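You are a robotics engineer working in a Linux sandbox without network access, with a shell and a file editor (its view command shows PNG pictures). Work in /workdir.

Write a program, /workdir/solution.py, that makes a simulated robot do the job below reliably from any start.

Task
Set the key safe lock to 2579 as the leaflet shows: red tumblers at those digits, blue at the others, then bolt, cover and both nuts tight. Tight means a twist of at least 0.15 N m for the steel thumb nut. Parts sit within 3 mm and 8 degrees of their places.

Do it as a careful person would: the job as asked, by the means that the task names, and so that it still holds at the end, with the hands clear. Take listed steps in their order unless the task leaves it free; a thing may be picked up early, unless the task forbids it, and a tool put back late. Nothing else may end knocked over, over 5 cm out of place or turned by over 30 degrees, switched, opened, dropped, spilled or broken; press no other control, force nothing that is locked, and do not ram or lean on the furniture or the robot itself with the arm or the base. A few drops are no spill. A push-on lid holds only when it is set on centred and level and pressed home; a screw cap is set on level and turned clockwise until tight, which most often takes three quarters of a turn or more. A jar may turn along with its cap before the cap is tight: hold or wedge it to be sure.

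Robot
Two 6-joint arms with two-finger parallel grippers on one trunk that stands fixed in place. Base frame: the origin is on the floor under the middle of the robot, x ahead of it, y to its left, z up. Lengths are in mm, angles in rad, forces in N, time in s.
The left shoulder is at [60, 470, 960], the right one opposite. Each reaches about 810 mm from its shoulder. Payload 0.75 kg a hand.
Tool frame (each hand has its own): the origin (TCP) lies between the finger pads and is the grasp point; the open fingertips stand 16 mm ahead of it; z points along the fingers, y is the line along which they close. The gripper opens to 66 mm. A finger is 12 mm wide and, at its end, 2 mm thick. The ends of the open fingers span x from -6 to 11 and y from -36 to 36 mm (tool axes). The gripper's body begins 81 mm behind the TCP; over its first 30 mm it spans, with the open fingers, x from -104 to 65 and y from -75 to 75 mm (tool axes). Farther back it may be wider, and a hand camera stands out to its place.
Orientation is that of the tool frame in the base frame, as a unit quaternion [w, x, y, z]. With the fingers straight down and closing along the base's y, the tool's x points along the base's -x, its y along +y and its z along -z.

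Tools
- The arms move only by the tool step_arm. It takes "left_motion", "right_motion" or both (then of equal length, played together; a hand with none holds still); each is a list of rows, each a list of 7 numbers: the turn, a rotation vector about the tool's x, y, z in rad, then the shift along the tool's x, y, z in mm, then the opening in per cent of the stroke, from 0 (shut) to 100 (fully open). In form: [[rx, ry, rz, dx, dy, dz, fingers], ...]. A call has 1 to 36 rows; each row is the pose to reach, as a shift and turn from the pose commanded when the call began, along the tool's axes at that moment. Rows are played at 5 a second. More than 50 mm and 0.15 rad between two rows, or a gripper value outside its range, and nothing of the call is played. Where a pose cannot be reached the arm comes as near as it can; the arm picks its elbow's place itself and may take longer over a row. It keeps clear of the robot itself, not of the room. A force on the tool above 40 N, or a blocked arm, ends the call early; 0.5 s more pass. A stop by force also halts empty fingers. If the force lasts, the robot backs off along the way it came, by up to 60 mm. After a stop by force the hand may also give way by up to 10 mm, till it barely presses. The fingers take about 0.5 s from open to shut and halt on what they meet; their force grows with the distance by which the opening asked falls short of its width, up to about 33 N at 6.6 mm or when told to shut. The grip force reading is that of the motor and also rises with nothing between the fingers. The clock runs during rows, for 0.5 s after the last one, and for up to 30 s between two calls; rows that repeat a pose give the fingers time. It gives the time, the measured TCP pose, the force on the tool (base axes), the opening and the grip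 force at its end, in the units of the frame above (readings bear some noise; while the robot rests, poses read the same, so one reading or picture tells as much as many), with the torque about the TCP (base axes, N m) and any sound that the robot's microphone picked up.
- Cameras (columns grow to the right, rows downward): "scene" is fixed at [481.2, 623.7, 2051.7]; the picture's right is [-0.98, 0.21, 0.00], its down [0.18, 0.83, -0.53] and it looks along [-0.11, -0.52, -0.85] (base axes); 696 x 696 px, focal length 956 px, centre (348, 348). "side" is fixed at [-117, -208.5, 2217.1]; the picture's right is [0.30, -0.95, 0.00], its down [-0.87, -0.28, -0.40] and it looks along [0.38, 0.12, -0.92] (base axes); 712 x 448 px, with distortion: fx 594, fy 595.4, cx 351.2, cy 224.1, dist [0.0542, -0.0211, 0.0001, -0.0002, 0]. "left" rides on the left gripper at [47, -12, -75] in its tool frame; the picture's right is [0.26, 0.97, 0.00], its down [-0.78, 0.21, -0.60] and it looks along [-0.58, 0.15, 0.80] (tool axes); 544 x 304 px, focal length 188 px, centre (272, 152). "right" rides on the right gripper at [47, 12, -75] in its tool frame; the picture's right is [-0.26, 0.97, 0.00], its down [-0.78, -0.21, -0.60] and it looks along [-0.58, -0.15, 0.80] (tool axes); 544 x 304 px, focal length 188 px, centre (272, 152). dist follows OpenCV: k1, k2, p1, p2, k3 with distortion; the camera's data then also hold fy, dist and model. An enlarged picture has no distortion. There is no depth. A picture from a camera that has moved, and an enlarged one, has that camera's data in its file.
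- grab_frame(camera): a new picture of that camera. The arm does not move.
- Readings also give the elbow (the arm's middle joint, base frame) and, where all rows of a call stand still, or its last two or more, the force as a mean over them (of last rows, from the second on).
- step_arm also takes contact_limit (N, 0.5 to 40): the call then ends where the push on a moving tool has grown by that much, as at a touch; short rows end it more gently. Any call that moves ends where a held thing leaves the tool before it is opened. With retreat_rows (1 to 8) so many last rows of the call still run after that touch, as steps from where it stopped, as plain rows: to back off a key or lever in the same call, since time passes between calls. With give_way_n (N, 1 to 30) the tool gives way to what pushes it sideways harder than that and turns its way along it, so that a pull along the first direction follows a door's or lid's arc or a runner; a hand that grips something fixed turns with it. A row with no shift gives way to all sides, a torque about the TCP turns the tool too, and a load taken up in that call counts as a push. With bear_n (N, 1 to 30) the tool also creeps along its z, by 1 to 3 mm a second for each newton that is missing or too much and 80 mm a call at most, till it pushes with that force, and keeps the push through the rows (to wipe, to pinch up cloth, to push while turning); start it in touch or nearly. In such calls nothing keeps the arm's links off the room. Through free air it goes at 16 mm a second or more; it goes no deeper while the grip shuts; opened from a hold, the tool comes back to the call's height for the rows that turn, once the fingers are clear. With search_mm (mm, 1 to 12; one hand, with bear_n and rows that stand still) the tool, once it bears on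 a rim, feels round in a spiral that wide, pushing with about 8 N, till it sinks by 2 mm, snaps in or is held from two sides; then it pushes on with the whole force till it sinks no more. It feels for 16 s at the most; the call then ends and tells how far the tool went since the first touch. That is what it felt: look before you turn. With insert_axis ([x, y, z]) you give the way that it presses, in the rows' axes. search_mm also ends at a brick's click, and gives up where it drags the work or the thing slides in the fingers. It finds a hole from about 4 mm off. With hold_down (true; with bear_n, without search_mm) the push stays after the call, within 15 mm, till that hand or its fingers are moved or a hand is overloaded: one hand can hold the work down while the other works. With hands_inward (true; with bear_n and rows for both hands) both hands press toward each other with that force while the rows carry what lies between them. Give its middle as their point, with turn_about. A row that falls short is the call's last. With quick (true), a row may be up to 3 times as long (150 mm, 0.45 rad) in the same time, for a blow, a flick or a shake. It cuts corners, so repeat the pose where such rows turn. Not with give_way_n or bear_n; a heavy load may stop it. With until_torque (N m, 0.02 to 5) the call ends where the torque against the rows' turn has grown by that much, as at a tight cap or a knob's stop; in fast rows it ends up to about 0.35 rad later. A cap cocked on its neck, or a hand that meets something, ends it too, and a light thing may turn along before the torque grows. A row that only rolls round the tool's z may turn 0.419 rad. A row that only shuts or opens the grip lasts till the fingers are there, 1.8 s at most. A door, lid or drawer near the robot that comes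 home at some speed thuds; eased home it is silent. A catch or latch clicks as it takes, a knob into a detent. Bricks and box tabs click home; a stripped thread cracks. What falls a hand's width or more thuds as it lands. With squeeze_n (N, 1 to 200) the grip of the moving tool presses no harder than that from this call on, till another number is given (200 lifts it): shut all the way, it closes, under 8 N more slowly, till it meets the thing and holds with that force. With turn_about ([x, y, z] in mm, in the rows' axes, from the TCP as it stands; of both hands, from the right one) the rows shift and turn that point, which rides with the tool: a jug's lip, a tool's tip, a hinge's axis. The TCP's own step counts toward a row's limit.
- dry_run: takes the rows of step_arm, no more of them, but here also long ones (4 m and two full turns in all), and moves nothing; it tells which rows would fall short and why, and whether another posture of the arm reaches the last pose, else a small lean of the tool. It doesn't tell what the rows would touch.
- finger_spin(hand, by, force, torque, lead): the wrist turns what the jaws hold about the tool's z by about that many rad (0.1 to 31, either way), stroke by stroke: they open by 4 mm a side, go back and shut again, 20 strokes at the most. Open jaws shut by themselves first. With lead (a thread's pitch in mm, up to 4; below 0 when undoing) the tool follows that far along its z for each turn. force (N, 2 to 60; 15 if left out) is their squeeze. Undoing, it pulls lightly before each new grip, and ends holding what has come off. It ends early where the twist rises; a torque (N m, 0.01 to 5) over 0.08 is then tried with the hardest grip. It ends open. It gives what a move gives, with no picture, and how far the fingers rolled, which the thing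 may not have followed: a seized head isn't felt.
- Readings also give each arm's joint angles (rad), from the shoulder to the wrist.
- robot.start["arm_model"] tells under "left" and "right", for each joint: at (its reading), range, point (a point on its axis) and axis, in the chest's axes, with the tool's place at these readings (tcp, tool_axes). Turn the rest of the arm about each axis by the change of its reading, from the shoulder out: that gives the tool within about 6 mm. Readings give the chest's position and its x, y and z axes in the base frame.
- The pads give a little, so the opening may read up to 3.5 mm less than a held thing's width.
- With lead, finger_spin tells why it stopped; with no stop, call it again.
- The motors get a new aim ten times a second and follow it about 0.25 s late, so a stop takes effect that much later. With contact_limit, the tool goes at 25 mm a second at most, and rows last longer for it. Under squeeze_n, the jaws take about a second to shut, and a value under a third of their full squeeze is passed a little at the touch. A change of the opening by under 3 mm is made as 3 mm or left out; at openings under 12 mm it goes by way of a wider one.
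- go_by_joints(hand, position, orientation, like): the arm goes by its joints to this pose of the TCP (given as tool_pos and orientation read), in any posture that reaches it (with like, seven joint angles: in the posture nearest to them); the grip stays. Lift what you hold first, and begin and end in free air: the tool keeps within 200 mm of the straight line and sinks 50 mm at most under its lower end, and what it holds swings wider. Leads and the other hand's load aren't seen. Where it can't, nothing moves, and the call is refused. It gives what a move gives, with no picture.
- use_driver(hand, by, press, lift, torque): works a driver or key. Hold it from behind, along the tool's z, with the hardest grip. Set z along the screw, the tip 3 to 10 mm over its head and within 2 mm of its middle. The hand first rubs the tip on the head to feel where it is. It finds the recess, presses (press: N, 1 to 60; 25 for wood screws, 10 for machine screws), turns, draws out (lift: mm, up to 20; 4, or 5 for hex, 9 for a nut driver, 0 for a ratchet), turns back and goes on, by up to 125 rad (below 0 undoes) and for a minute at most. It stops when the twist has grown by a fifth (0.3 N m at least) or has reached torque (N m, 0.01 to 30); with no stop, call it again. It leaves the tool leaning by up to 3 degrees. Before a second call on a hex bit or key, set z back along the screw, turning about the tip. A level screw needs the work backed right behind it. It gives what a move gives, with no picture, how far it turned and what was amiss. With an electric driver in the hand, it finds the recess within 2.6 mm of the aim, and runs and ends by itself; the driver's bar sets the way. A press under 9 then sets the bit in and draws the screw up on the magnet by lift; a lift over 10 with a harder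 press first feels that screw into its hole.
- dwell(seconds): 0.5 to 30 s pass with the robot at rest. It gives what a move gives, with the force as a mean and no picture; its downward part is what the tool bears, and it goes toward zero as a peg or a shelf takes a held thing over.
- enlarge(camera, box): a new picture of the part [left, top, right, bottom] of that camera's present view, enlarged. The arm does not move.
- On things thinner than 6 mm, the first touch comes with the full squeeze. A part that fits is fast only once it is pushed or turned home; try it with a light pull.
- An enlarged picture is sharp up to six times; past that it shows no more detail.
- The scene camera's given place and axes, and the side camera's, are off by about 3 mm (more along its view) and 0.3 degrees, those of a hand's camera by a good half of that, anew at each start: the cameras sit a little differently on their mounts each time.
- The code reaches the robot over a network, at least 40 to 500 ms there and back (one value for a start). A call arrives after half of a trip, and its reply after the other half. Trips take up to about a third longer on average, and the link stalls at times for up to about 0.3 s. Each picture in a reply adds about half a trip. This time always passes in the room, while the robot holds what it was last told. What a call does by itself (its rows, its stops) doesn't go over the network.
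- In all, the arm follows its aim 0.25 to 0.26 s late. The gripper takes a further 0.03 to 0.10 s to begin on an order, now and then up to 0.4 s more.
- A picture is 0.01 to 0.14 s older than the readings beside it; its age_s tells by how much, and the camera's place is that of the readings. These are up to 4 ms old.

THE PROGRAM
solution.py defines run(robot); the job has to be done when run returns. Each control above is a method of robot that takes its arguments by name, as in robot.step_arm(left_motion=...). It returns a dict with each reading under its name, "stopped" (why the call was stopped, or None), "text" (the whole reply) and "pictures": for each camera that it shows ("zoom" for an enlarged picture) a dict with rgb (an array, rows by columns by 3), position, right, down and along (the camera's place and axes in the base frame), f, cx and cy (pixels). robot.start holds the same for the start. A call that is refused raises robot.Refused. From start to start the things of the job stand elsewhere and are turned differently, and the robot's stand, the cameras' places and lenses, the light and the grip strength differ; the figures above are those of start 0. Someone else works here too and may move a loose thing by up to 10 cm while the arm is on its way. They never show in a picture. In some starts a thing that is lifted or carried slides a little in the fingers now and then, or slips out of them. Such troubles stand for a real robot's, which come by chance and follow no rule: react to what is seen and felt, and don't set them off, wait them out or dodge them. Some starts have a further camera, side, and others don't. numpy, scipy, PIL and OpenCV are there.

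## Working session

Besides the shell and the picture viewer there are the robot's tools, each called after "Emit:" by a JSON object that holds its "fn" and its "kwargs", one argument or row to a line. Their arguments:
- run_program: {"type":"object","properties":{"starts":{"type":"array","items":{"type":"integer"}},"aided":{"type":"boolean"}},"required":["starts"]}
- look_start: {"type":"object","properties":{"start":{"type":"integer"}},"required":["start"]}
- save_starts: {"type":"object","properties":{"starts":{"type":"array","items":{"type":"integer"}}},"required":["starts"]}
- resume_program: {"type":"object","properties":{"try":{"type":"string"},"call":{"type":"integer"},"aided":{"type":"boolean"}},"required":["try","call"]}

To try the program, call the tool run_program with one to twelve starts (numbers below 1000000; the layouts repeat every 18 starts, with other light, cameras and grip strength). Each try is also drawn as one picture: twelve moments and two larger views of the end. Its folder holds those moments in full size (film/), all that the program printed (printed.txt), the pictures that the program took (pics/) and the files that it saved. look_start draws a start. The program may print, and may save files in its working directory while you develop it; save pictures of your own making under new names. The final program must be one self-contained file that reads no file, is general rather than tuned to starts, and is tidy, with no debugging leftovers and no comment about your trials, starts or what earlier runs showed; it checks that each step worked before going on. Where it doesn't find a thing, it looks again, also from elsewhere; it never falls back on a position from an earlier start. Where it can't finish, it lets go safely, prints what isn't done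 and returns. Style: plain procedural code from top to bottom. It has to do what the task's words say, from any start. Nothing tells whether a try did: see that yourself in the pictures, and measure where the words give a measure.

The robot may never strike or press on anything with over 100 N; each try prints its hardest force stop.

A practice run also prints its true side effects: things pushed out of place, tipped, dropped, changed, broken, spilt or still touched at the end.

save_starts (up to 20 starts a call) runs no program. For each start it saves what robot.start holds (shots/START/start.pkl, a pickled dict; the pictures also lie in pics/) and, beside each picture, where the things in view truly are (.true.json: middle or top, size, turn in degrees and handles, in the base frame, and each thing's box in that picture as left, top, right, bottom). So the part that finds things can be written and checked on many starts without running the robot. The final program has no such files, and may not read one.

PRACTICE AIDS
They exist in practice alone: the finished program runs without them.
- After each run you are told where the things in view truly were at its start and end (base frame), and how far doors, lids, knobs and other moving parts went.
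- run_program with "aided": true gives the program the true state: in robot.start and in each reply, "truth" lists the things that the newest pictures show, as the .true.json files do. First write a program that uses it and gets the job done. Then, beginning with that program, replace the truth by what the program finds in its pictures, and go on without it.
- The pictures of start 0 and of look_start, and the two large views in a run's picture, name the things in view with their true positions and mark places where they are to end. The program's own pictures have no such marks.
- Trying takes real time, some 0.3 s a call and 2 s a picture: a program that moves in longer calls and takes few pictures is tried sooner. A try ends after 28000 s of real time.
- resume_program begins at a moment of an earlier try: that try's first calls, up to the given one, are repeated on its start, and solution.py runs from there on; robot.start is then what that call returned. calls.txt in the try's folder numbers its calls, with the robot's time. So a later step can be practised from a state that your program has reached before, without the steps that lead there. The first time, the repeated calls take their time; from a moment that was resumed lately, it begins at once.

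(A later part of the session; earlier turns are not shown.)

```bash
cd /workdir && cat src/10_*.py src/20_*.py
```

```text
"""Set the key safe lock to 2579: red tumblers, blue tumblers, bolt, cover, two nuts.

Lengths are in mm and angles in rad. A pose is a 4 x 4 matrix. A body is a pose and half sizes.
"""
from functools import lru_cache
from itertools import product
from types import SimpleNamespace

import cv2
import numpy as np
from scipy.optimize import least_squares
from scipy.sparse import csr_matrix
from scipy.sparse.csgraph import dijkstra
from scipy.spatial.transform import Rotation

X, Y, Z = np.eye(3)
CORNERS = np.array(list(product((-1.0, 1.0), repeat=3)))

BENCH = 905.0                                   # height of the bench top
DOOR_TOP = BENCH + 28
STROKE = 66.0                                   # widest opening of the fingers
TIP = np.array([4.1, 0.0, 15.5])                # middle of the fingers' ends, tool frame
SIDE = {"left": -1, "right": 1}
JOINT_LOW = np.array([-2.0, -1.75, 0.45, -1.9, 0.25, -3.0])
JOINT_HIGH = np.array([2.0, 1.18, 2.7, 1.9, 2.15, 3.0])
UPPER_ARM, BEND, FOREARM, HAND = np.hypot(300, 60), np.arctan2(60, 300), 300.0, 200.0

cell = SimpleNamespace()                        # the robot and all that is known of the bench


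# ---------------------------------------------------------------- poses

def turn(vector):
    return cv2.Rodrigues(np.array(vector, float))[0]


def turn_vector(rotation):
    return Rotation.from_matrix(rotation).as_rotvec()


def pose(position=(0, 0, 0), rotation=np.eye(3)):
    result = np.eye(4)
    result[:3, :3], result[:3, 3] = rotation, position
    return result


def inverse(frame):
    return np.linalg.inv(frame)


def mapped(frame, points):
    return np.asarray(points, float) @ frame[:3, :3].T + frame[:3, 3]


def shifted(frame, shift):
    return pose(shift) @ frame


def nudged(frame, change):
    """The pose after a shift and a turn along its own axes."""
    return frame @ pose(change[:3], turn(change[3:]))


def change_between(first, second):
    relative = inverse(first) @ second
    return np.r_[relative[:3, 3], turn_vector(relative[:3, :3])]


def unit(vectors):
    return vectors / (np.linalg.norm(vectors, axis=-1, keepdims=True) + 1e-12)


def distance_to_body(body, points):
    """Distance of points from a box, negative inside."""
    frame, half = body
    beyond = np.abs((points - frame[:3, 3]) @ frame[:3, :3]) - half
    return np.linalg.norm(np.maximum(beyond, 0), axis=-1) + np.minimum(beyond.max(-1), 0)


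# ---------------------------------------------------------------- the arms' geometry

def shoulder(hand):
    return np.array([60.0, -470.0 * SIDE[hand], 960.0])


def tool_as_read(hand, joints):
    side = SIDE[hand]
    waist = turn(Z * side * joints[0])
    forearm = waist @ turn(Y * (joints[1] + joints[2]))
    tool = forearm @ turn(Z * side * joints[3]) @ turn(Y * joints[4]) @ turn(Z * side * joints[5])
    elbow = shoulder(hand) + waist @ turn(Y * joints[1]) @ [60.0, 0.0, 300.0]
    return pose(elbow + FOREARM * forearm[:, 2] + HAND * tool[:, 2], tool)


def joints_as_read(hand, tool):
    """Joint angles for a tool pose; beyond reach, the elbow's angle is below its range."""
    wrist = tool[:3, 3] - HAND * tool[:3, 2] - shoulder(hand)
    cosine = min(1.0, (wrist @ wrist - UPPER_ARM ** 2 - FOREARM ** 2) / (2 * UPPER_ARM * FOREARM))
    elbow, waist = np.arccos(cosine), np.arctan2(wrist[1], wrist[0])
    lean = (np.arctan2(np.hypot(*wrist[:2]), wrist[2])
            - np.arctan2(FOREARM * np.sin(elbow), UPPER_ARM + FOREARM * cosine))
    rest = (turn(Z * waist) @ turn(Y * (lean + elbow))).T @ tool[:3, :3]
    side = SIDE[hand]
    return np.array([side * waist, lean - BEND, elbow + BEND, side * np.arctan2(rest[1, 2], rest[0, 2]),
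                     np.arccos(np.clip(rest[2, 2], -1, 1)), side * np.arctan2(rest[2, 1], -rest[2, 0])])


def joint_errors(joints, errors):
    """True minus read angles: an offset for each joint, and sag that grows with gravity's lever."""
    upper, fore = np.sin(joints[1] + BEND), np.sin(joints[1] + joints[2])
    tilt = np.sin(joints[1] + joints[2] + joints[4])
    levers = [0, upper + 0.7 * fore, fore + 0.2 * tilt, np.sin(joints[3]), tilt, 0]
    return errors[:6] + errors[6:12] * levers


def true_tool(hand, joints, errors=None):
    errors = cell.arms[hand].errors if errors is None else errors
    return shifted(tool_as_read(hand, joints + joint_errors(joints, errors)), errors[12:15])


def joints_for(hand, tool):
    """The readings at which the tool truly has this pose."""
    errors = cell.arms[hand].errors
    angles = joints_as_read(hand, shifted(tool, -errors[12:15]))
    return angles - joint_errors(angles - joint_errors(angles, errors), errors)


def slack(joints):
    """How far the joints are from the nearest end of their ranges."""
    return min((joints - JOINT_LOW).min(), (JOINT_HIGH - joints).min())


def within_reach(hand, tool, point):
    """The tool pose, leaned a little about one of its points where the arm would be stretched too far."""
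    pivot = mapped(tool, point)
    lean = pose(pivot, turn(0.005 * unit(np.cross(pivot - shoulder(hand), Z)))) @ pose(-pivot)
    for _ in range(10):
        if joints_for(hand, tool)[2] < JOINT_LOW[2] - 0.04:
            tool = lean @ tool
    return tool


def nominal_mount(hand):
    side = SIDE[hand]
    right, along = unit(np.array([-0.256 * side, 0.9667, 0])), unit(np.array([-0.577, -0.153 * side, 0.8023]))
    down = unit(np.cross(along, right))
    return pose([47.2, 12.24 * side, -75.0], np.column_stack([np.cross(down, along), down, along]))


def camera_mount(hand, errors=None):
    errors = cell.arms[hand].errors if errors is None else errors
    return shifted(nudged(nominal_mount(hand), np.r_[0, 0, 0, errors[18:21]]), errors[15:18])


def finger_section(height):
    """Ranges of x and of y (from the pad outward) that a finger takes up so far above its end."""
    front = 9.05 + 0.21 * height + 0.35 * np.clip(height - 52, 0, 16)
    return (max(-0.85 - 0.35 * height, -28), front), (0.1 * height, min(1.65 + 0.4 * height, 24))


@lru_cache(maxsize=64)
def hand_points(opening):
    """Points on the hand in the tool frame, and the room that each of them needs."""
    points = []
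    for height in (0, 3, 6, 10, 14, 18, 23, 28, 34, 42, 52, 66, 80):
        (back, front), pad = finger_section(height)
        for x, y, sign in product(np.linspace(back, front, 4), pad, (-1, 1)):
            points.append([x, sign * (opening / 2 + y), TIP[2] - height, 0.06 * height])
    points += [[x, y, z, 8] for x, z in ((-18, -80), (18, -80), (-33, -100), (33, -100))
               for y in (-75, -38, 0, 38, 75)]
    points += [[x, y, z, 8] for x, z in ((56, -73), (65, -86)) for y in (-22, 0, 22)]
    points += [[x, y, z, 8] for x, z in ((-100, -92), (-113, -115), (-72, -137), (-62, -110)) for y in (-24, 24)]
    points += [[x, y, z, 15] for x, y, z in product((-35, 35), (-35, 35), (-150, -200))]
    points = np.array(points)
    return points[:, :3], points[:, 3]


def clearance(tool, points, room, bodies, cap=25.0):
    """The least gap between points that ride on the tool and the bodies, beyond the room they need."""
    where = mapped(tool, points)
    low, high = where.min(0) - cap - 15, where.max(0) + cap + 15
    gap = cap
    for frame, half in bodies:
        extent = np.abs(frame[:3, :3]) @ half
        if np.all(frame[:3, 3] + extent > low) and np.all(frame[:3, 3] - extent < high):
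            gap = min(gap, (distance_to_body((frame, half), where) - room).min())
    return gap


# ---------------------------------------------------------------- moving

DITHER = np.array([9, 0, 16, 14, 16, 14]) * 1e-3
FADING = (1, -1, 0.8, -0.65, 0.5, -0.35, 0.2, -0.1, 0)
SHOULDER = np.eye(6)[1]


def note_readings(reply):
    for hand, arm in cell.arms.items():
        w, x, y, z = reply[hand + "_orientation"]
        tool = pose(reply[hand + "_tool_pos"], Rotation.from_quat([x, y, z, w]).as_matrix())
        arm.joints = joints_as_read(hand, tool)
        arm.opening = reply[hand + "_opening"]
        arm.twist = -np.dot(reply[hand + "_wrist_torque"], tool[:3, 2])


def tool_now(hand):
    return true_tool(hand, cell.arms[hand].joints)


def lever(hand, joints):
    """Millimetres by which the tool sinks for a radian at the shoulder."""
    return max(200.0, np.linalg.norm((tool_as_read(hand, joints)[:3, 3] - shoulder(hand))[:2]))


def raised(hand, joints, height):
    return joints - SHOULDER * height / lever(hand, joints)


def play(hand, path, **options):
    """Aim the joints at each row of the path in turn. Returns whether all rows were played."""
    arm = cell.arms[hand]
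    for first in range(0, len(path), 20):
        part = path[first:first + 20]
        start = tool_as_read(hand, arm.aim)
        changes = [change_between(start, tool_as_read(hand, joints)) for joints in part]
        rows = [[float(v) for v in (*change[3:], *change[:3], 100 * arm.grip / STROKE)] for change in changes]
        try:
            reply = cell.robot.step_arm(**{hand + "_motion": rows}, **options)
        except cell.robot.Refused:
            return False
        note_readings(reply)
        if reply["stopped"] or any("out of reach" in key for key in reply):
            arm.aim, arm.bias = arm.joints.copy(), np.zeros(6)
            return False
        arm.aim = part[-1].copy()
    return True


def in_steps(hand, waypoints, step=30.0, angle=0.12):
    """Rows through the waypoints, straight in the joints, none longer than step and angle."""
    path = []
    for first, second in zip(waypoints, waypoints[1:]):
        probes = [tool_as_read(hand, first + (second - first) * share) for share in np.linspace(0, 1, 7)]
        changes = np.array([change_between(a, b) for a, b in zip(probes, probes[1:])])
        count = 6.3 * max(np.linalg.norm(changes[:, :3], axis=1).max() / step,
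                          np.linalg.norm(changes[:, 3:], axis=1).max() / angle)
        path += [first + (second - first) * share for share in np.linspace(0, 1, int(count) + 2)[1:]]
    return path


def glide(hand, joints, step=30.0, angle=0.12, **options):
    return play(hand, in_steps(hand, [cell.arms[hand].aim, joints], step, angle), **options)


def set_fingers(hand, opening):
    arm = cell.arms[hand]
    arm.grip = opening
    return play(hand, [arm.aim] * 2)


def height_of(hand, point):
    """The present height of a point that rides on the tool."""
    return mapped(tool_now(hand), point)[2]


def landing_error(hand, joints, tool, point):
    """How a point of the tool would miss its goal if the shoulder alone took it there: x, y and three turns."""
    wanted = mapped(tool, point)
    for _ in range(2):
        joints = raised(hand, joints, wanted[2] - mapped(true_tool(hand, joints), point)[2])
    landed = true_tool(hand, joints)
    return np.r_[(mapped(landed, point) - wanted)[:2], turn_vector(landed[:3, :3] @ tool[:3, :3].T)]


def on_target(hand, tool, point, tolerance):
    error = landing_error(hand, cell.arms[hand].joints, tool, point)
    return np.linalg.norm(error[:2]) < tolerance and np.linalg.norm(error[2:]) < 0.012 + 0.02 * tolerance


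def settle(hand, tool, point, lift, tolerance):
    """Come to rest lift above a tool pose, such that sinking by the shoulder will hit it.

    Friction stops the joints short of their aims. A fading shake frees them, and what is still
    missing is added to the aims. The last millimetre is left to the wrist, which is finer.
    """
    arm, weights = cell.arms[hand], np.array([10, 10, 100, 100, 100])
    for attempt in range(10 if slack(joints_for(hand, tool)) > -0.1 else 0):
        error = landing_error(hand, arm.joints, tool, point)
        too_high = height_of(hand, point) - mapped(tool, point)[2] - lift
        if arm.shaken and on_target(hand, tool, point, tolerance) and abs(too_high) < 5:
            return True
        slopes = np.column_stack([landing_error(hand, arm.joints + 1e-3 * step, tool, point) - error
                                  for step in np.eye(6)[3:]]) * 1e3
        wrist = np.linalg.lstsq(slopes * weights[:, None], -error * weights, rcond=None)[0]
        fine = arm.shaken and abs(too_high) < 5 and np.linalg.norm((error + slopes @ wrist)[2:]) < 0.01
        goal = np.r_[arm.joints[:3], arm.joints[3:] + wrist] if fine else raised(hand, joints_for(hand, tool), lift)
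        moving = np.arange(6) >= 3 * fine
        aim = np.where(moving, goal + arm.bias, arm.aim)
        way = [arm.aim, raised(hand, aim, 30), aim] if too_high <= -5 else [arm.aim, aim]
        if not play(hand, in_steps(hand, way, 10) + [aim + DITHER * moving * size for size in FADING]):
            return False
        arm.bias = np.clip(arm.bias + 0.6 * moving * np.clip(goal - arm.joints, -0.03, 0.03), -0.035, 0.035)
        arm.shaken = True
        trace("settle", attempt, fine, landing_error(hand, arm.joints, tool, point) * [1, 1, 1e3, 1e3, 1e3], round(height_of(hand, point) - mapped(tool, point)[2] - lift, 1), arm.bias * 1e3)
    return False


def trailing(hand):
    """By how much the tool's aim lies deeper than the tool has come."""
    arm = cell.arms[hand]
    return (tool_as_read(hand, arm.joints) - tool_as_read(hand, arm.aim))[2, 3]


def pressing(hand):
    """How hard the tool presses down, in millimetres of lag that both the tool and the shoulder show."""
    arm = cell.arms[hand]
    return min(trailing(hand), (arm.aim - arm.joints - arm.bias)[1] * lever(hand, arm.joints))


def ease(hand, press=0.0):
    """Take back the aim until the tool presses no harder than this."""
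    if pressing(hand) > press + 1:
        glide(hand, raised(hand, cell.arms[hand].aim, pressing(hand) - press))


def lower(hand, point, height, press):
    """Sink by the shoulder alone until a point of the tool is at this height, or the aim lies press
    deeper than the tool has come. Returns how much of the way is left."""
    arm = cell.arms[hand]
    for _ in range(25):
        left, lag = height_of(hand, point) - height, pressing(hand)
        trace("lower", round(left, 1), round(lag, 1), mapped(tool_now(hand), point)[:2], cell.robot.last.get(hand + "_wrist_force"))
        if left < 0.8 or lag > press or not glide(hand, raised(hand, arm.aim, -np.clip(0.6 * left, 1.5, 8)), 3):
            break
    return height_of(hand, point) - height
```

```bash
cd /workdir && cat src/40_*.py src/45_*.py src/50_*.py
```

```text
# ---------------------------------------------------------------- keeping clear

BENCH_BODY = box([600, 0, BENCH - 53], [500, 1500, 50])
LOW_THINGS = box([600, 0, BENCH], [500, 1500, 32])      # stands for whatever may lie about unseen
FINGERS_DOWN = np.diag([-1.0, 1.0, -1.0])


def obstacles(*but):
    return [BENCH_BODY] + bodies_of(thing for thing in cell.things if not any(thing is other for other in but))


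def surface_points(kind):
    shares = np.array([p for p in product((-1, -0.5, 0, 0.5, 1), repeat=3) if abs(p[0]) + abs(p[1]) + abs(p[2]) >= 2])
    return np.vstack([mapped(frame, shares * half) for frame, half in BOXES[kind]])


def riding_points(hand):
    """The points of the hand and of what it holds, with the room that they need."""
    arm = cell.arms[hand]
    points, room = hand_points(round(max(arm.opening, arm.grip)))
    if arm.held:
        load = mapped(arm.hold, surface_points(arm.held.kind))
        points, room = np.vstack([points, load]), np.r_[room, np.zeros(len(load))]
    return points, room


def travel(hand, goal):
    """Rise, cross over all things and come down to the goal. Returns whether the hand got there."""
    arm = cell.arms[hand]
    other = "left" if hand == "right" else "right"
    if not cell.arms[other].parked and goal is not arm.parking:
        park(other)
    points, room = riding_points(hand)
    bodies = obstacles(arm.held) + [LOW_THINGS]

    def gap(joints):
        return clearance(true_tool(hand, joints), points, room, bodies)

    lifts = [next((lift for lift in range(0, 200, 8) if gap(raised(hand, joints, lift)) >= 20), 0)
             for joints in (arm.aim, goal)]
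    for extra in (0, 15, 35, 60, 100, 150, 220):
        start, end = raised(hand, arm.aim, lifts[0] + extra), raised(hand, goal, lifts[1] + extra)
        if all(gap(joints) >= 16 for joints in in_steps(hand, [start, end], 12, 0.06)):
            arm.parked = arm.shaken = False
            return play(hand, in_steps(hand, [arm.aim, start, start, end, end], 40) + in_steps(hand, [end, goal], 15)
                        + [goal])
    return False


def park(hand):
    cell.arms[hand].parked = travel(hand, cell.arms[hand].parking)


# ---------------------------------------------------------------- looking from several sides

def viewpoints(hand, target, distance):
    """Postures in free air from which the hand's camera looks down on the target from this distance."""
    points, room = riding_points(hand)
    bodies = obstacles(cell.arms[hand].held) + [LOW_THINGS]
    leans = [np.zeros(3)] + [turn(Z * way) @ X * lean for way in np.arange(8) * np.pi / 4 for lean in (0.35, 0.75)]
    found = []
    for yaw, lean, aside in product(np.arange(10) * np.pi / 5, leans, (0.22, 0.55)):
        rotation = turn(lean) @ turn(Z * yaw) @ FINGERS_DOWN
        sight = unit(np.array([-aside, -0.08 * SIDE[hand], 1]))
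        tool = pose(target - rotation @ (nominal_mount(hand)[:3, 3] + distance * sight), rotation)
        joints = joints_for(hand, tool)
        if (rotation @ sight)[2] < -0.7 and slack(joints) > 0.03 and clearance(tool, points, room, bodies, 35) > 30:
            found.append(joints)
    return found


def tour(hand, places, distance, count):
    """Yield views of the places from postures that differ well and together show the most of them."""
    arm = cell.arms[hand]
    if arm.grip < STROKE and not arm.held:
        set_fingers(hand, STROKE)
    probe, options = plain_view(hand), []
    probe.opening, probe.fingers = arm.opening, np.full(probe.size[::-1], 1e4, np.float32)
    mask_fingers(probe)
    probe.depth = cv2.erode(probe.fingers, np.ones((9, 9), np.uint8))
    for joints in viewpoints(hand, places.mean(0), distance):
        probe.frame = true_tool(hand, joints) @ camera_mount(hand)
        options.append((joints, in_sight(probe, *project(probe, places[None]))[0], probe.frame[:3, 3]))
    times_seen, used = np.zeros(len(places)), []

    def worth(option):
        joints, visible, eye = option
        novelty = min([np.linalg.norm(eye - other[2]) / distance + np.abs(joints - other[0]).sum() / 8
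                       for other in used], default=1)
        return (visible * 0.5 ** times_seen).sum() * novelty / (8 + np.abs(joints - arm.aim).max())

    while options and len(used) < count:
        best = options.pop(int(np.argmax([worth(option) for option in options])))
        if best[1].any() and travel(hand, best[0]):
            used.append(best)
            times_seen += best[1]
            yield take(hand, places[best[1]], 12)


# ---------------------------------------------------------------- the survey

COUNTS = {"block": 1, "tray": 1, "cover": 1, "red": 4, "blue": 6, "bolt": 1, "nut": 2}
SEARCH_STEP = {"block": 6, "tray": 8, "cover": 5, "red": 2, "blue": 2, "bolt": 3, "nut": 2}
LEAST_SCORE = {"block": 0.33, "tray": 0.25, "cover": 0.35, "red": 0.15, "blue": 0.15, "bolt": 0.2, "nut": 0.14}
WORK_AREA = (-130, 200), (-390, 490)                    # round the door's first place, in its frame


def thing(kind, frame):
    return SimpleNamespace(kind=kind, frame=frame, seated=False, failures=0, notch=0.0)


def things_of(*kinds):
    return [thing for thing in cell.things if thing.kind in kinds]


def door_in_scene():
    """The door and the leaflet behind it, if the scene camera shows them."""
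    view = take("scene")
    places = grid(np.arange(250, 650, 3), np.arange(-450, 300, 3), DOOR_TOP)
    rough = best_matches([view], "door", poses_at(places, (-0.06, 0, 0.06)), 2.0, 8, height_doubt=0.01)[0]
    close = take("scene", mapped(rough.frame, CORNERS * [70, 130, 0]))
    shifts = mapped(rough.frame, grid(np.arange(-10, 11), np.arange(-50, 51), 0))
    door = best_matches([close], "door", poses_at(shifts, [yaw_of(rough.frame)]), 1.0, 5, height_doubt=0.01)[0]
    if door.score < 0.4 or door.share < 0.65:
        return []
    frame = pose([*door.frame[:2, 3], DOOR_TOP], turn(Z * yaw_of(door.frame)))
    places = mapped(frame, grid(np.arange(50, 200, 5), np.arange(-150, 250, 5), BENCH - DOOR_TOP))
    leaflet = best_matches([view], "leaflet", poses_at(places, np.arange(-0.12, 0.13, 0.04)), 4, 6, 0.01)[0]
    return [thing("door", frame), thing("leaflet", leaflet.frame)] if leaflet.score > 0.4 else []


def find_door():
    """Find the door, whose place anchors everything else; move the arms aside if they hide it."""
    for x, y in ((250, 470), (170, 150), (340, 750)):
        for hand in SIDE:
            travel(hand, joints_as_read(hand, pose([x, -y * SIDE[hand], 1100], FINGERS_DOWN)))
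        cell.things = door_in_scene()
        if cell.things:
            cell.door, cell.origin = cell.things[0], cell.things[0].frame
            cell.things.append(thing("neighbour", cell.door.frame))
            return True
    return False


def learn_arm(hand, target):
    """Calibrate an arm on its own fingers and on a thing of known pose, seen from several sides."""
    arm = cell.arms[hand]
    note_fingers(take(hand, mapped(tool_now(hand), FINGER_ENDS), 40))
    calibrate(hand)
    places = mapped(target.frame, grid(np.linspace(-55, 55, 7), np.linspace(-105, 105, 13), 0))
    bench, wood = bench_places((-110, 70), (-300, 400), 10), []
    for view in tour(hand, places, 200, 6):
        hide_behind(view, [])
        doubt = np.array([8, 8, 8, 0.07, 0.07, 0.07]) / (1 + min(2, len(arm.sightings)))
        found = locate([view], target.kind, target.frame, view.frame, doubt, 2.5, 6)
        if found.share > 0.7:
            note_sighting(view, target, found.frame)
            calibrate(hand)
        hide_behind(view, bodies_of(cell.things), 10)
        pixels, depth = project(view, bench[None])
        wood += list(sample(view.rgb, pixels)[in_sight(view, pixels, depth)])
    if wood:
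        cell.wood[hand] = np.median(wood, axis=0)
    arm.ready = len(arm.sightings) >= 3


def bench_places(xs, ys, step):
    """Places on the bench round the door, but for those under the leaflet."""
    places = mapped(cell.origin, grid(np.arange(*xs, step), np.arange(*ys, step), BENCH - DOOR_TOP))
    for leaflet in things_of("leaflet"):
        local = mapped(inverse(leaflet.frame), places)
        places = places[(local[:, 0] < 0) | (np.abs(local[:, 1]) > 210)]
    return places


def overlapping(kind, frame, things):
    core = mapped(frame, np.vstack([CORNERS, INSIDE]) * BOXES[kind][0][1] * 0.7)
    return any(distance_to_body(body, core).min() < 0 for body in bodies_of(things))


def on_top(places):
    """The places, raised onto the door, the block or the cover where one of them lies there."""
    places = places.copy()
    for flat in things_of("door", "block", "cover"):
        frame, half = bodies_of([flat])[0]
        under = np.all(np.abs(mapped(inverse(frame), places)[:, :2]) < half[:2], axis=1)
        places[under, 2] = np.maximum(places[under, 2], frame[2, 3] + half[2])
    return places


def sockets(kind):
    """The poses in which a part may stand in a hole or sit on a stud."""
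    if kind == "nut":
        return [cell.door.frame @ pose(stud + (2 * COVER[2] + NUT[2] + rise) * Z) for stud in STUDS for rise in (1, 5)]
    if kind not in ("red", "blue"):
        return [cell.door.frame @ pose(POCKET)] if kind == "bolt" else []
    return ([block.frame @ pose(hole + 5 * Z) for block in things_of("block") for hole in BLOCK_HOLES]
            + [cell.door.frame @ pose(slot) for slot in SLOTS.values()])


def forget(part):
    cell.things = [thing for thing in cell.things if thing is not part]


def drop_vanished(views, xs, ys):
    """Forget those loose things in this part of the bench at whose places the views show nothing like them."""
    for loose in [thing for thing in things_of(*COUNTS) if not thing.seated]:
        x, y, _ = mapped(inverse(cell.origin), loose.frame[:3, 3])
        for view in views:
            hide_behind(view, obstacles(loose))
        showing = [view for view in views if in_sight(view, *project(view, loose.frame[None, None, :3, 3]))]
        if (showing and xs[0] + 8 < x < xs[1] - 8 and ys[0] + 8 < y < ys[1] - 8
                and agreement(showing, loose.kind, [loose.frame], 2.0) < 0.05):
            trace("vanished", loose.kind, x, y)
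            forget(loose)


def add_things(views, xs, ys):
    """Add to the known things those missing ones that the views show in this part of the bench."""
    for kind, count in COUNTS.items():
        missing, step = count - len(things_of(kind)), SEARCH_STEP[kind]
        if not missing:
            continue
        for view in views:
            hide_behind(view, bodies_of(cell.things))
        places = bench_places(xs, ys, step)
        frames = resting_poses(views, kind, on_top(places) if step < 4 else places, step)
        for match in best_matches(views, kind, np.array([*frames, *sockets(kind)]), max(2, 0.7 * step),
                                  2 + 4 * missing):
            in_hole = any(np.linalg.norm((match.frame - socket)[:3, 3]) < 4 for socket in sockets(kind))
            others = things_of(*PEGS, "nut") if in_hole else cell.things
            if (match.score > LEAST_SCORE[kind] and len(things_of(kind)) < count
                    and not overlapping(kind, match.frame, others)):
                cell.things.append(thing(kind, match.frame))
                trace("found", kind, match.score, match.frame[:3, 3] - cell.door.frame[:3, 3], match.frame[2, :3])


def nearer_hand(place):
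    return min((hand for hand in SIDE if cell.arms[hand].ready), key=lambda hand: np.linalg.norm(place - shoulder(hand)))


def survey(xs, ys, count=3, distance=260):
    """Look over a part of the bench, strip by strip, and bring the known things up to date."""
    views, borders = [], np.linspace(*ys, int(np.ceil((ys[1] - ys[0]) / 225)) + 1)
    for strip in zip(borders, borders[1:]):
        places = bench_places(xs, strip, 15) + 15 * Z
        if len(places):
            views += tour(nearer_hand(places.mean(0)), places, distance, count)
    drop_vanished(views, xs, ys)
    add_things(views, xs, ys)


def search_for(part):
    """Forget a part that is not where it should be, and look for it round there."""
    x, y, _ = mapped(inverse(cell.origin), part.frame[:3, 3])
    forget(part)
    survey((max(x - 110, WORK_AREA[0][0] - 20), x + 110), (y - 110, y + 110), 4, 220)
    for other in things_of(part.kind):
        if np.linalg.norm((other.frame - part.frame)[:2, 3]) < 8:
            other.failures = part.failures + 1


def note_door(seen):
    """The door lies loose on the bench: keep its pose, and that of all parts seated on it, up to date."""
    change = pose([*seen[:2, 3], DOOR_TOP], turn(Z * yaw_of(seen))) @ inverse(cell.door.frame)
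    for moved in cell.things:
        if moved.seated or moved is cell.door:
            moved.frame = change @ moved.frame


def search_for_door():
    """Look for the door, or for the cover on it, round its last place."""
    mark = next((cover for cover in things_of("cover") if cover.seated), cell.door)
    places = mark.frame[:3, 3] + grid(*[np.arange(-108, 109, 4)] * 2, 0)
    views = list(tour(nearer_hand(mark.frame[:3, 3]), places[::13], 260, 3))
    for view in views:
        hide_behind(view, [])
    frames = poses_at(places, yaw_of(mark.frame) + np.arange(-0.6, 0.61, 0.05))
    for match in best_matches(views, mark.kind, frames, 3, 8, 0.01)[:1]:
        trace("door search", match.score, match.share, match.frame[:3, 3] - mark.frame[:3, 3])
        if match.share > 0.5 and match.score > 0.2:
            note_door(match.frame @ inverse(mark.frame) @ cell.door.frame)


# ---------------------------------------------------------------- choosing grasps

SIXTEENTHS = np.array([pose(rotation=turn(Z * np.pi * index / 8)) for index in range(16)])
FINGER_PLAY = 9.0                               # by so much the fingers open wider than the part
GRIP_POINT = np.array([0, 0, TIP[2] - 4.5])     # on the roll axis, in the middle of the fingers' hold on a nut


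def grips_for(part):
    """Rows of a closing direction, the width across it, and the height at which the part is held."""
    if part.kind in ("cover", "nut"):
        return [(X, 14, 11)] if part.kind == "cover" else [(Y, 22, 2.5)]
    sizes = 2 * BOXES[part.kind][0][1]
    grips = [(Y, sizes[1], 6), (X, sizes[0], 6)]
    return grips if part.frame[2, 2] > 0.9 else grips + [(Y, sizes[1], -6), (X, sizes[0], -6), (Z, sizes[2], 0)]


def grasps_for(part):
    """All ways to hold a part: by either hand, pitched about the closing direction, deep or shallow."""
    upright = part.frame[2, 2] > 0.9
    pitches = np.arange(-50, 51, 5) if upright else np.arange(-180, 180, 7.5)
    point, grasps = TIP if part.kind != "nut" else GRIP_POINT if upright else GRIP_POINT + TIP * X, []
    for hand, (closing, width, height), pitch, short in product(SIDE, grips_for(part), pitches, (0, 2.5)):
        if cell.arms[hand].ready and not (short and upright):
            ahead = -X if closing is Z else -Z
            rotation = turn(closing * np.radians(pitch)) @ np.column_stack([np.cross(closing, ahead), closing, ahead])
            tool = pose(height * Z - rotation @ (point + short * Z), rotation)
            grasps.append(SimpleNamespace(hand=hand, tool=tool, width=width, short=short))
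    return grasps


def alike_poses(kind, frame):
    """The poses in which the part looks the same."""
    return frame @ (SIXTEENTHS if kind == "nut" else SIXTEENTHS[::8])


def best_posture(kind, frame, grasp, bodies, care=1.0, depth=0.0):
    """The cost of holding the part in this pose, and the best of its alike poses to do it in.
    A part that goes into a seat is lined up depth above it."""
    best, variants = (np.inf, frame), alike_poses(kind, frame)
    for variant, tool in zip(variants, pose(depth * Z) @ variants @ grasp.tool):
        if tool[2, 2] > -0.4 or abs(tool[2, 1]) > 0.5 or np.linalg.norm(
                tool[:3, 3] - HAND * tool[:3, 2] - shoulder(grasp.hand)) > UPPER_ARM + FOREARM + 20:
            continue
        joints = (joints_for if bodies else joints_as_read)(grasp.hand, tool)
        spare = slack(joints) if bodies else max(0.02, slack(joints) + 0.1) * (slack(joints) > -0.1)
        if spare < 0.02:
            continue
        cost = 1 + 2 * care * np.arccos(min(1, -tool[2, 2])) ** 2 + 0.03 / spare + 0.2 * grasp.short
        if bodies and cost < best[0]:
            points, room = hand_points(grasp.width + FINGER_PLAY)
            gap = min(clearance(true_tool(grasp.hand, raised(grasp.hand, joints, lift)), points, room, bodies, 12)
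                      for lift in np.array([0, 6, 13, 22, 35]) - depth)
            cost += 4 / gap - 4 / 12 if gap > 0.8 else np.inf
        if cost < best[0]:
            best = cost, variant
    return best


def staging_poses(part):
    """Poses on free spots of the bench in which a part can be put down to be taken anew."""
    spots, half = bench_places((cell.front, 130), (-230, 300), 12), BOXES[part.kind][0][1]
    reach = np.linalg.norm(half[:2])
    gaps = np.min([distance_to_body(body, spots + 10 * Z) for body in obstacles(part)[1:]], axis=0) - reach
    chosen = []
    for index in np.argsort(-np.minimum(gaps, 32) + 0.08 * spots[:, 0]):
        if gaps[index] > 12 and all(np.linalg.norm(spots[index] - other) > 45 for other in chosen):
            chosen.append(spots[index])
    rests = [np.eye(3)] if part.frame[2, 2] > 0.9 else RESTS[part.kind]
    frames = []
    for rest in rests:
        yaws = np.arange(12 if abs(rest[2, 2]) < 0.9 else 1 if part.kind == "nut" else 6) * np.pi / 6
        places = np.reshape(chosen[:30 if len(yaws) == 1 else 12], (-1, 3)) + Z * (np.abs(rest[2]) @ half)
        frames += list(poses_at(places, yaws, rest).astype(float))
    return frames


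def cheapest_route(part, seat, stops):
    """The first move on the cheapest way of a part to its seat, by way of any of the stops."""
    frames = [part.frame, cell.door.frame @ seat.frame] + stops
    grasps, bodies, count = grasps_for(part), obstacles(part), len(frames)
    care = {"nut": 60.0, "cover": 10.0}.get(part.kind, 5.0)

    def rate(index, grasp, bodies):
        if index != 1:
            return best_posture(part.kind, frames[index], grasp, bodies)
        cost, variant = best_posture(part.kind, frames[index], grasp, bodies, care, seat.depth)
        seen_end_on = unit(mapped(grasp.tool, nominal_mount(grasp.hand)[:3, 3]))[2] > 0.97
        return cost + 0.5 * (seen_end_on and part.kind in PEGS), variant

    graph, checked = np.zeros((count + len(grasps),) * 2), {}
    ways = np.array([grasp.tool[:3, 2] for grasp in grasps])
    for index, frame in enumerate(frames):
        for node in np.flatnonzero(np.minimum(ways @ frame[2, :3], ways @ (frame[2, :3] * [-1, -1, 1])) < -0.4):
            graph[index, count + node] = rate(index, grasps[node], bodies if index < 2 else [])[0]
    links_left = csr_matrix(np.where(np.isinf(graph), 0, graph))
    while True:
        costs, before = dijkstra(links_left, directed=False, indices=1, return_predecessors=True)
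        if np.isinf(costs[0]):
            return None
        route = [0]
        while route[-1] != 1:
            route.append(before[route[-1]])
        links = [tuple(sorted(link)) for link in zip(route, route[1:])]
        if all(link in checked for link in links):
            return SimpleNamespace(cost=costs[0], grasp=grasps[route[1] - count], start=checked[links[0]],
                                   end=checked[links[1]], final=route[2] == 1)
        for index, node in links:
            links_left[index, node], checked[index, node] = rate(index, grasps[node - count], bodies)


def plan_move(part, seat):
    """How to take the part, and where to: straight to its seat, or first to a better place on the bench."""
    direct = cheapest_route(part, seat, [])
    return direct if direct and direct.cost < 5 else cheapest_route(part, seat, staging_poses(part))
```

```bash
cd /workdir && cat src/60_*.py src/65_*.py
```

```text
# ---------------------------------------------------------------- looking closely

NOTCH = {"red": 4.5, "blue": -4.5}              # height of the notch on a tumbler that is the right way up


def nearest_alike(kind, frame, wanted):
    return max(alike_poses(kind, frame), key=lambda variant: (variant[:3, :3] * wanted[:3, :3]).sum())


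def underside(kind, frame):
    """The point under a part's middle, level with its lowest corner."""
    return frame[:3, 3] - Z * (np.abs(frame[2, :3]) @ BOXES[kind][0][1])


def close_view(hand, kind, frame, margin):
    return take(hand, mapped(frame, CORNERS * (BOXES[kind][0][1] + margin)))


def notch_sign(view, kind, frame):
    """How much more clearly a tumbler shows its notch where it should than where it would if upside down."""
    eye = mapped(inverse(frame), view.frame[:3, 3])
    if abs(unit(eye)[1]) < 0.2:
        return 0.0
    clearness = []
    for height in (NOTCH[kind], -NOTCH[kind]):
        points = np.array([[[x, 4 * np.sign(eye[1]), height + z] for x in np.arange(-4, 5)]
                           for z in np.arange(-3.5, 3.6, 0.25)])
        pixels, depth = project(view, mapped(frame, points))
        if in_sight(view, pixels, depth).mean() < 0.8:
            return 0.0
        profile = np.median(np.log(sample(view.rgb, pixels) + 15), axis=1)
        clearness.append(np.linalg.norm(profile[7:-7] - (profile[:-14] + profile[14:]) / 2, axis=1).max())
    return clearness[0] - clearness[1]


def find_in_view(view, part):
    """Find a loose part anew in a close view. Returns whether it is still about where it was."""
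    hide_behind(view, obstacles(part))
    doubt, step = [2.5, 2.5, 1, 0.006, 0.006, 0.08], 3.0 if part.kind == "cover" else 1.5
    match = locate([view], part.kind, part.frame, pose(part.frame[:3, 3]), doubt, 1.0, 6)
    if match.share < 0.8:
        places = underside(part.kind, part.frame) + grid(*[np.arange(-9, 9.1, step)] * 2, 0)
        for guess in best_matches([view], part.kind, resting_poses([view], part.kind, places, step), 0.6 * step, 3):
            other = locate([view], part.kind, guess.frame, pose(guess.frame[:3, 3]), doubt, 1.0, 6)
            match = other if other.share > match.share + 0.05 else match
    if part.kind == "nut":                      # its collar may be at the other end
        other_way = shifted(match.frame @ FLIP, 4.2 * match.frame[:3, 2] * [1, 1, 0])
        other = locate([view], "nut", other_way, pose(other_way[:3, 3]), doubt, 1.0, 6)
        match = other if other.length > match.length + 8 else match
    trace("look", part.kind, match.share, match.length, filled([view], part.kind, match.frame[None]), match.frame[:3, 3] - part.frame[:3, 3], match.frame[2, :3])
    if match.share < (0.5 if part.kind == "nut" else 0.6) or filled([view], part.kind, match.frame[None]) < 0.2:
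        return False
    turned_over = part.kind in PEGS and match.frame[:3, 2] @ part.frame[:3, 2] < -0.3
    part.frame = match.frame @ FLIP if turned_over else match.frame
    if part.kind in NOTCH:
        part.notch += notch_sign(view, part.kind, part.frame)
        trace("notch", part.notch)
        if part.notch < (-0.12 if part.frame[2, 2] > 0.9 else 0):
            part.frame, part.notch = part.frame @ FLIP, -part.notch
    return True


def read_notch(part):
    """Look at a lying tumbler from several sides until it is clear which end is its top."""
    hand = nearer_hand(part.frame[:3, 3])
    for view in tour(hand, mapped(part.frame, CORNERS * (TUMBLER + 12)), 170, 5):
        if find_in_view(view, part) and part.notch > 0.15:
            return


def holding(hand):
    arm = cell.arms[hand]
    return arm.held is not None and arm.opening > arm.width - 4.5


def measure_hold(hand):
    """Measure how the part sits in the fingers, for it may have slid. Returns whether it was made out."""
    arm = cell.arms[hand]
    tool, part = tool_now(hand), arm.held
    if not holding(hand):
        return False
    view = close_view(hand, part.kind, tool @ arm.hold, 6)
    hide_behind(view, obstacles(part))
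    expected, pivot = tool @ arm.hold, tool @ pose(TIP)
    found = fit([view], EDGES[part.kind], expected, pivot, np.repeat([0.5, 0.012], 3), reaches=(0.6, 0.5, 0.4))
    for slide in (1.0, 4.0):
        if found.share < 0.88:
            other = locate([view], part.kind, expected, pivot, [slide, 0.3, slide, 0.015, 0.05 * slide, 0.015],
                           0.3 + 0.3 * slide, 6)
            found = other if other.share > found.share + 0.05 else found
    trace("hold", found.share, found.length, found.change * [1, 1, 1, 1e3, 1e3, 1e3], arm.opening)
    if found.share > 0.55:
        arm.hold = inverse(tool) @ found.frame
    return found.share > 0.55


def door_as_seen(hand, place, reaches=(50, 110)):
    """The door's pose as the hand's camera sees it round a place on it, from where the arm stands now."""
    arm, place = cell.arms[hand], mapped(cell.door.frame, place * [1, 1, 0])
    load = [thing(arm.held.kind, tool_now(hand) @ arm.hold)] if arm.held else []
    for reach in reaches:
        view = take(hand, place + CORNERS * [reach, reach, 0])
        hide_behind(view, obstacles(arm.held, cell.door) + bodies_of([cell.door])[2:] + bodies_of(load), 1.5)
        found = locate([view], "door", cell.door.frame, pose(place), [1.5, 1.5, 1.5, 0.008, 0.008, 0.008], 1.0)
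        trace("door", found.share, found.length, found.change * [1, 1, 1, 1e3, 1e3, 1e3])
        if found.share > 0.6 and found.length > 60:
            note_door(found.frame)
            return found.frame
    return None


# ---------------------------------------------------------------- taking a part

def lift(hand, height=45):
    cell.arms[hand].shaken = False
    return glide(hand, raised(hand, cell.arms[hand].aim, height), 6)


def let_go(hand):
    arm = cell.arms[hand]
    ease(hand)
    arm.held.frame, arm.held = tool_now(hand) @ arm.hold, None
    set_fingers(hand, arm.width + FINGER_PLAY - 2)
    lift(hand)


def grasp_part(part, move):
    """Go down round the part, shut the fingers and lift it. Returns whether the fingers hold something."""
    hand, grasp = move.grasp.hand, move.grasp
    arm, tool = cell.arms[hand], nearest_alike(part.kind, part.frame, move.start) @ grasp.tool
    set_fingers(hand, grasp.width + FINGER_PLAY)
    settle(hand, tool, TIP, 20, 0.9)
    if on_target(hand, tool, TIP, 2) and lower(hand, TIP, mapped(tool, TIP)[2], 10) < 3:
        set_fingers(hand, 0)
        offset = change_between(tool, tool_now(hand))
        trace("shut", offset * [1, 1, 1, 1e3, 1e3, 1e3], arm.opening)
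        arm.held, arm.width, arm.hold = part, grasp.width, inverse(nudged(grasp.tool, offset * [1, 0, 1, 0, 1, 0]))
        if abs(arm.opening + 1 - grasp.width) > 2.5:
            let_go(hand)
            return False
    lift(hand)
    return arm.held is part


def pick(part, seat):
    """Look at the part and take it. Returns the move that it is taken for, if the fingers shut on it."""
    if part.kind in NOTCH and part.frame[2, 2] < 0.9 and part.notch < 0.15:
        read_notch(part)
    for _ in range(4):
        move = plan_move(part, seat)
        if not move:
            return None
        hand = move.grasp.hand
        trace("plan", part.kind, hand, move.grasp.width, move.cost, move.final, part.frame[:3, 3] - cell.door.frame[:3, 3], move.end[:3, 3] - cell.door.frame[:3, 3])
        if not travel(hand, raised(hand, joints_for(hand, move.start @ move.grasp.tool), 40)):
            return None
        set_fingers(hand, 50)
        if not find_in_view(close_view(hand, part.kind, part.frame, 12), part) and not part.failures:
            return None
        change = change_between(move.start, nearest_alike(part.kind, part.frame, move.start))
        if np.linalg.norm(change[:3]) < 5 and np.linalg.norm(change[3:]) < 0.2:
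            return move if grasp_part(part, move) else None
    return None


# ---------------------------------------------------------------- setting a part down

def posture_for(hand, frame):
    """The cost of bringing the held part to a pose, and the best of its alike poses for that."""
    arm = cell.arms[hand]
    grasp = SimpleNamespace(hand=hand, tool=inverse(arm.hold), width=arm.width, short=0)
    return best_posture(arm.held.kind, frame, grasp, obstacles(arm.held))


def carry(hand, frame, height):
    """Bring the held part to a height above a pose. Returns whether it arrived in the fingers."""
    arm = cell.arms[hand]
    goal = raised(hand, joints_for(hand, frame @ inverse(arm.hold)), height)
    return any(holding(hand) and travel(hand, goal) for _ in range(3)) and holding(hand)


def set_on_bench(hand, wanted=None):
    """Put the held part down in the wanted pose or, failing that, on any free spot of the bench."""
    arm = cell.arms[hand]
    part = arm.held
    cost, end = (np.inf, None) if wanted is None else posture_for(hand, wanted)
    if np.isinf(cost):
        cost, end = min((posture_for(hand, frame) for frame in [part.frame, *staging_poses(part)]),
                        key=lambda option: option[0])
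    if carry(hand, end, 25):
        measure_hold(hand)
        tool = end @ inverse(arm.hold)
        settle(hand, tool, mapped(inverse(tool), underside(part.kind, end)), 15, 1.5)
    if holding(hand):
        lower(hand, mapped(arm.hold @ inverse(end), underside(part.kind, end)), underside(part.kind, end)[2] - 3, 7)
    let_go(hand)
    part.frame = shifted(part.frame, Z * (underside(part.kind, end) - underside(part.kind, part.frame)))


def work_in(hand, foot, height):
    """Press the held part down lightly, shaking it where it sticks. Returns how much of the way is left."""
    arm = cell.arms[hand]
    for strength in (0.5, 0.7, 0.9):
        if lower(hand, foot, height, 9) < 2.5:
            break
        play(hand, [arm.aim + DITHER * strength * size for size in FADING])
    return height_of(hand, foot) - height


def line_up(hand, entry, depth):
    """Hold the part just above a pose on the door, steering by the hand's camera; the cover hides the door,
    so it goes by the door's last pose. Returns the part's lowest point in the tool frame and its goal height."""
    arm = cell.arms[hand]
    kind = arm.held.kind
    for look in range(6):
        if not measure_hold(hand):
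            return None
        door = cell.door.frame if kind == "cover" else door_as_seen(hand, entry[:3, 3])
        if door is None:
            return None
        tool, rim = door @ entry @ inverse(arm.hold), underside(kind, door @ entry)
        foot = mapped(inverse(tool), rim)
        tool = within_reach(hand, tool, foot)
        if clearance(shifted(tool, -depth * Z), *hand_points(arm.width + 5), obstacles(arm.held)) < -1:
            return None
        trace("error", landing_error(hand, arm.joints, tool, foot) * [1, 1, 1e3, 1e3, 1e3])
        if arm.shaken and on_target(hand, tool, foot, 0.7 + 0.1 * look):
            return foot, rim[2]
        settle(hand, tool, foot, 10, 0.6)
    return None


def insert(hand, seat, planned):
    """Bring the held part down into or onto its seat; where it sticks at the way in, try a little aside.
    Returns whether it went in. It stays in the fingers."""
    end = nearest_alike(seat.kind, cell.door.frame @ seat.frame, planned)
    if not carry(hand, shifted(end, seat.depth * Z), 20):
        return False
    entry = shifted(inverse(cell.door.frame) @ end, seat.depth * Z)
    for aside in ((0, 0), (0, 0), (1, 1), (-1, -1), (1, -1), (-1, 1)):
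        lined_up = line_up(hand, shifted(entry, [*aside, 0]), seat.depth)
        if not lined_up:
            break
        foot, rim = lined_up
        left = work_in(hand, foot, rim - seat.push)
        trace("entered", seat.push - left)
        if left < min(7, seat.push / 2):
            return holding(hand)
        lift(hand, 50 + seat.push - left)
    return False


# ---------------------------------------------------------------- screwing a nut down

NUT_OPENING, PITCH = 35.0, 1.0
COVER_TOP = DOOR_TOP + 2 * COVER[2]
TIGHT = 0.15                                    # N m


def rolled(hand, joints, angle):
    """The joints with the tool turned about its own axis; clockwise for a tool that points down."""
    return joints + np.eye(6)[5] * SIDE[hand] * angle


def stroke_room(hand, nut, way):
    """How far the hand can roll this way round the nut, clear of all else and with its fingers about level."""
    points, room = hand_points(NUT_OPENING)
    bodies = obstacles(nut, cell.door, *(part for part in cell.things if part.seated))
    for angle in np.arange(0, 2 * np.pi, 0.05):
        joints = rolled(hand, cell.arms[hand].aim, way * (angle + 0.05))
        tool = true_tool(hand, joints)
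        if way * SIDE[hand] * joints[5] > 2.8 or abs(tool[2, 1]) > 0.17 or clearance(tool, points, room, bodies) < 3:
            break
    return way * angle


def find_nut(hand, nut):
    """Measure where the nut is under the open fingers. Returns whether it was made out."""
    for doubt in (2, 10):
        view = close_view(hand, "nut", nut.frame, 6 + 3 * doubt)
        hide_behind(view, [])
        found = locate([view], "nut", nut.frame, pose(nut.frame[:3, 3]), [doubt, doubt, 1, 0.003, 0.003, 0.003], 1.0)
        trace("nut", found.share, found.length, found.change[:3], found.frame[2, 3], edge_agreement([view], "nut", found.frame[None], 0.5, 300))
        if found.share > 0.6 and edge_agreement([view], "nut", found.frame[None], 0.5, 300) > 0.26:
            nut.frame = pose(found.frame[:3, 3])
            return True
    return False


def on_nut(hand):
    return abs(cell.arms[hand].opening - 21.3) < 2


def hover(hand):
    """Aim a little above the tool, so that the shoulder's friction holds it at its height."""
    arm = cell.arms[hand]
    glide(hand, raised(hand, arm.aim, trailing(hand) + 0.014 * lever(hand, arm.joints)))


def regrip(hand, nut):
    """Centre the open fingers on the nut, clear of the cover, and shut them. Returns whether they hold it."""
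    arm = cell.arms[hand]
    for _ in range(8):
        if not find_nut(hand, nut):
            return False
        tool = tool_now(hand)
        lowest = COVER_TOP + 6.5 + 18 * np.hypot(*tool[:2, 2])
        height = max(nut.frame[2, 3] + 2.5, lowest + 2.5)
        tool = within_reach(hand, shifted(tool, [*nut.frame[:2, 3], height] - mapped(tool, GRIP_POINT)), GRIP_POINT)
        trace("regrip", landing_error(hand, arm.joints, tool, GRIP_POINT)[:2], height_of(hand, GRIP_POINT) - height, np.hypot(*tool[:2, 2]))
        if height_of(hand, GRIP_POINT) < max(lowest, height - 5) or not on_target(hand, tool, GRIP_POINT, 1.5):
            lift(hand)
            settle(hand, tool, GRIP_POINT, 20, 0.7)
        elif height_of(hand, GRIP_POINT) < height + 2:
            set_fingers(hand, 0)
            return on_nut(hand)
        if on_target(hand, tool, GRIP_POINT, 2.5):
            lower(hand, GRIP_POINT, height + 1, 12)
            hover(hand)
    return False


def bear_on(hand):
    """Press the held nut lightly onto its stud: until the thread holds it, it would rise with the hand."""
    lower(hand, TIP, height_of(hand, TIP) - 6, 8)
    ease(hand, 4)


def stroke(hand, nut, step):
    """Roll the nut clockwise as far as there is room. Returns whether it ran freely all the way."""
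    arm = cell.arms[hand]
    goal = rolled(hand, raised(hand, arm.aim, min(0, trailing(hand))), stroke_room(hand, nut, 1))
    path = in_steps(hand, [arm.aim, goal], angle=step)
    return all(play(hand, path[first:first + 20], until_torque=0.1) and arm.twist < 0.14 and on_nut(hand)
               for first in range(0, len(path), 20))


def twist_in_steps(hand):
    """Roll on clockwise by small steps. Returns the twist that the wrist then reads, its friction included."""
    arm, twists = cell.arms[hand], []
    for _ in range(7):
        play(hand, [rolled(hand, arm.aim, 0.025)] * 2)
        twists.append(arm.twist)
    trace("twists", np.array(twists))
    return sorted(twists)[-3]


def roll_back(hand, nut, short):
    """Open the fingers and turn them back round the nut, or above it if they have come off its middle.
    Stopping short makes them meet its ridges differently."""
    arm = cell.arms[hand]
    astray = np.hypot(*(mapped(tool_now(hand), GRIP_POINT) - nut.frame[:3, 3])[:2]) > 4 or not on_nut(hand)
    set_fingers(hand, NUT_OPENING)
    hover(hand)
    room = stroke_room(hand, nut, -1)
    if astray:
        lift(hand)
    glide(hand, rolled(hand, arm.aim, min(0, room + short)), angle=0.3)


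def is_tight(twists):
    """Two tests must reach the twist asked for; one of them by a good margin, if the grip can give that."""
    return len(twists) > 1 and sorted(twists)[-2] > TIGHT and (max(twists) > 1.45 * TIGHT or len(twists) > 9)


def screw_down(hand, seat, nut):
    """Turn the nut down its stud, stroke by stroke, until the fingers slip on it. Returns whether it is tight."""
    arm, friction = cell.arms[hand], []
    for _ in range(100):
        if seat.turns > 12 or arm.grip and not regrip(hand, nut):
            break
        starting = seat.turns < 1.5
        nearly_down = seat.turns > 5 or not starting and underside("nut", nut.frame)[2] < COVER_TOP + 3.5
        if starting:
            bear_on(hand)
        start = arm.joints[5]
        free = stroke(hand, nut, 0.06 if nearly_down else 0.14)
        turns = abs(arm.joints[5] - start) / (2 * np.pi)
        seat.turns, nut.frame = seat.turns + turns, shifted(nut.frame, -Z * PITCH * turns)
        trace("stroke", turns, seat.turns, free, arm.twist, trailing(hand), height_of(hand, TIP), arm.opening)
        if on_nut(hand) and starting:
            bear_on(hand)
        elif on_nut(hand) and (nearly_down and not free or seat.turns > 7.5):
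            seat.twists.append(twist_in_steps(hand))
        elif free:
            seat.twists = []
        roll_back(hand, nut, 0.13 * (len(seat.twists) % 3))
        friction.append(abs(arm.twist))
        trace("friction", arm.twist)
        if is_tight(np.array(seat.twists) - np.median(friction)):
            return True
    return False


def reach_for_nut(nut, seat):
    """Bring an open hand over a nut that is on its stud. Returns the hand, if it finds the nut there."""
    nut.frame = pose(nut.frame[:3, 3])
    move = cheapest_route(nut, seat, [])
    if not move:
        return None
    hand = move.grasp.hand
    if not travel(hand, raised(hand, joints_for(hand, move.end @ move.grasp.tool), 35)):
        return None
    set_fingers(hand, NUT_OPENING)
    return hand if find_nut(hand, nut) else None
```

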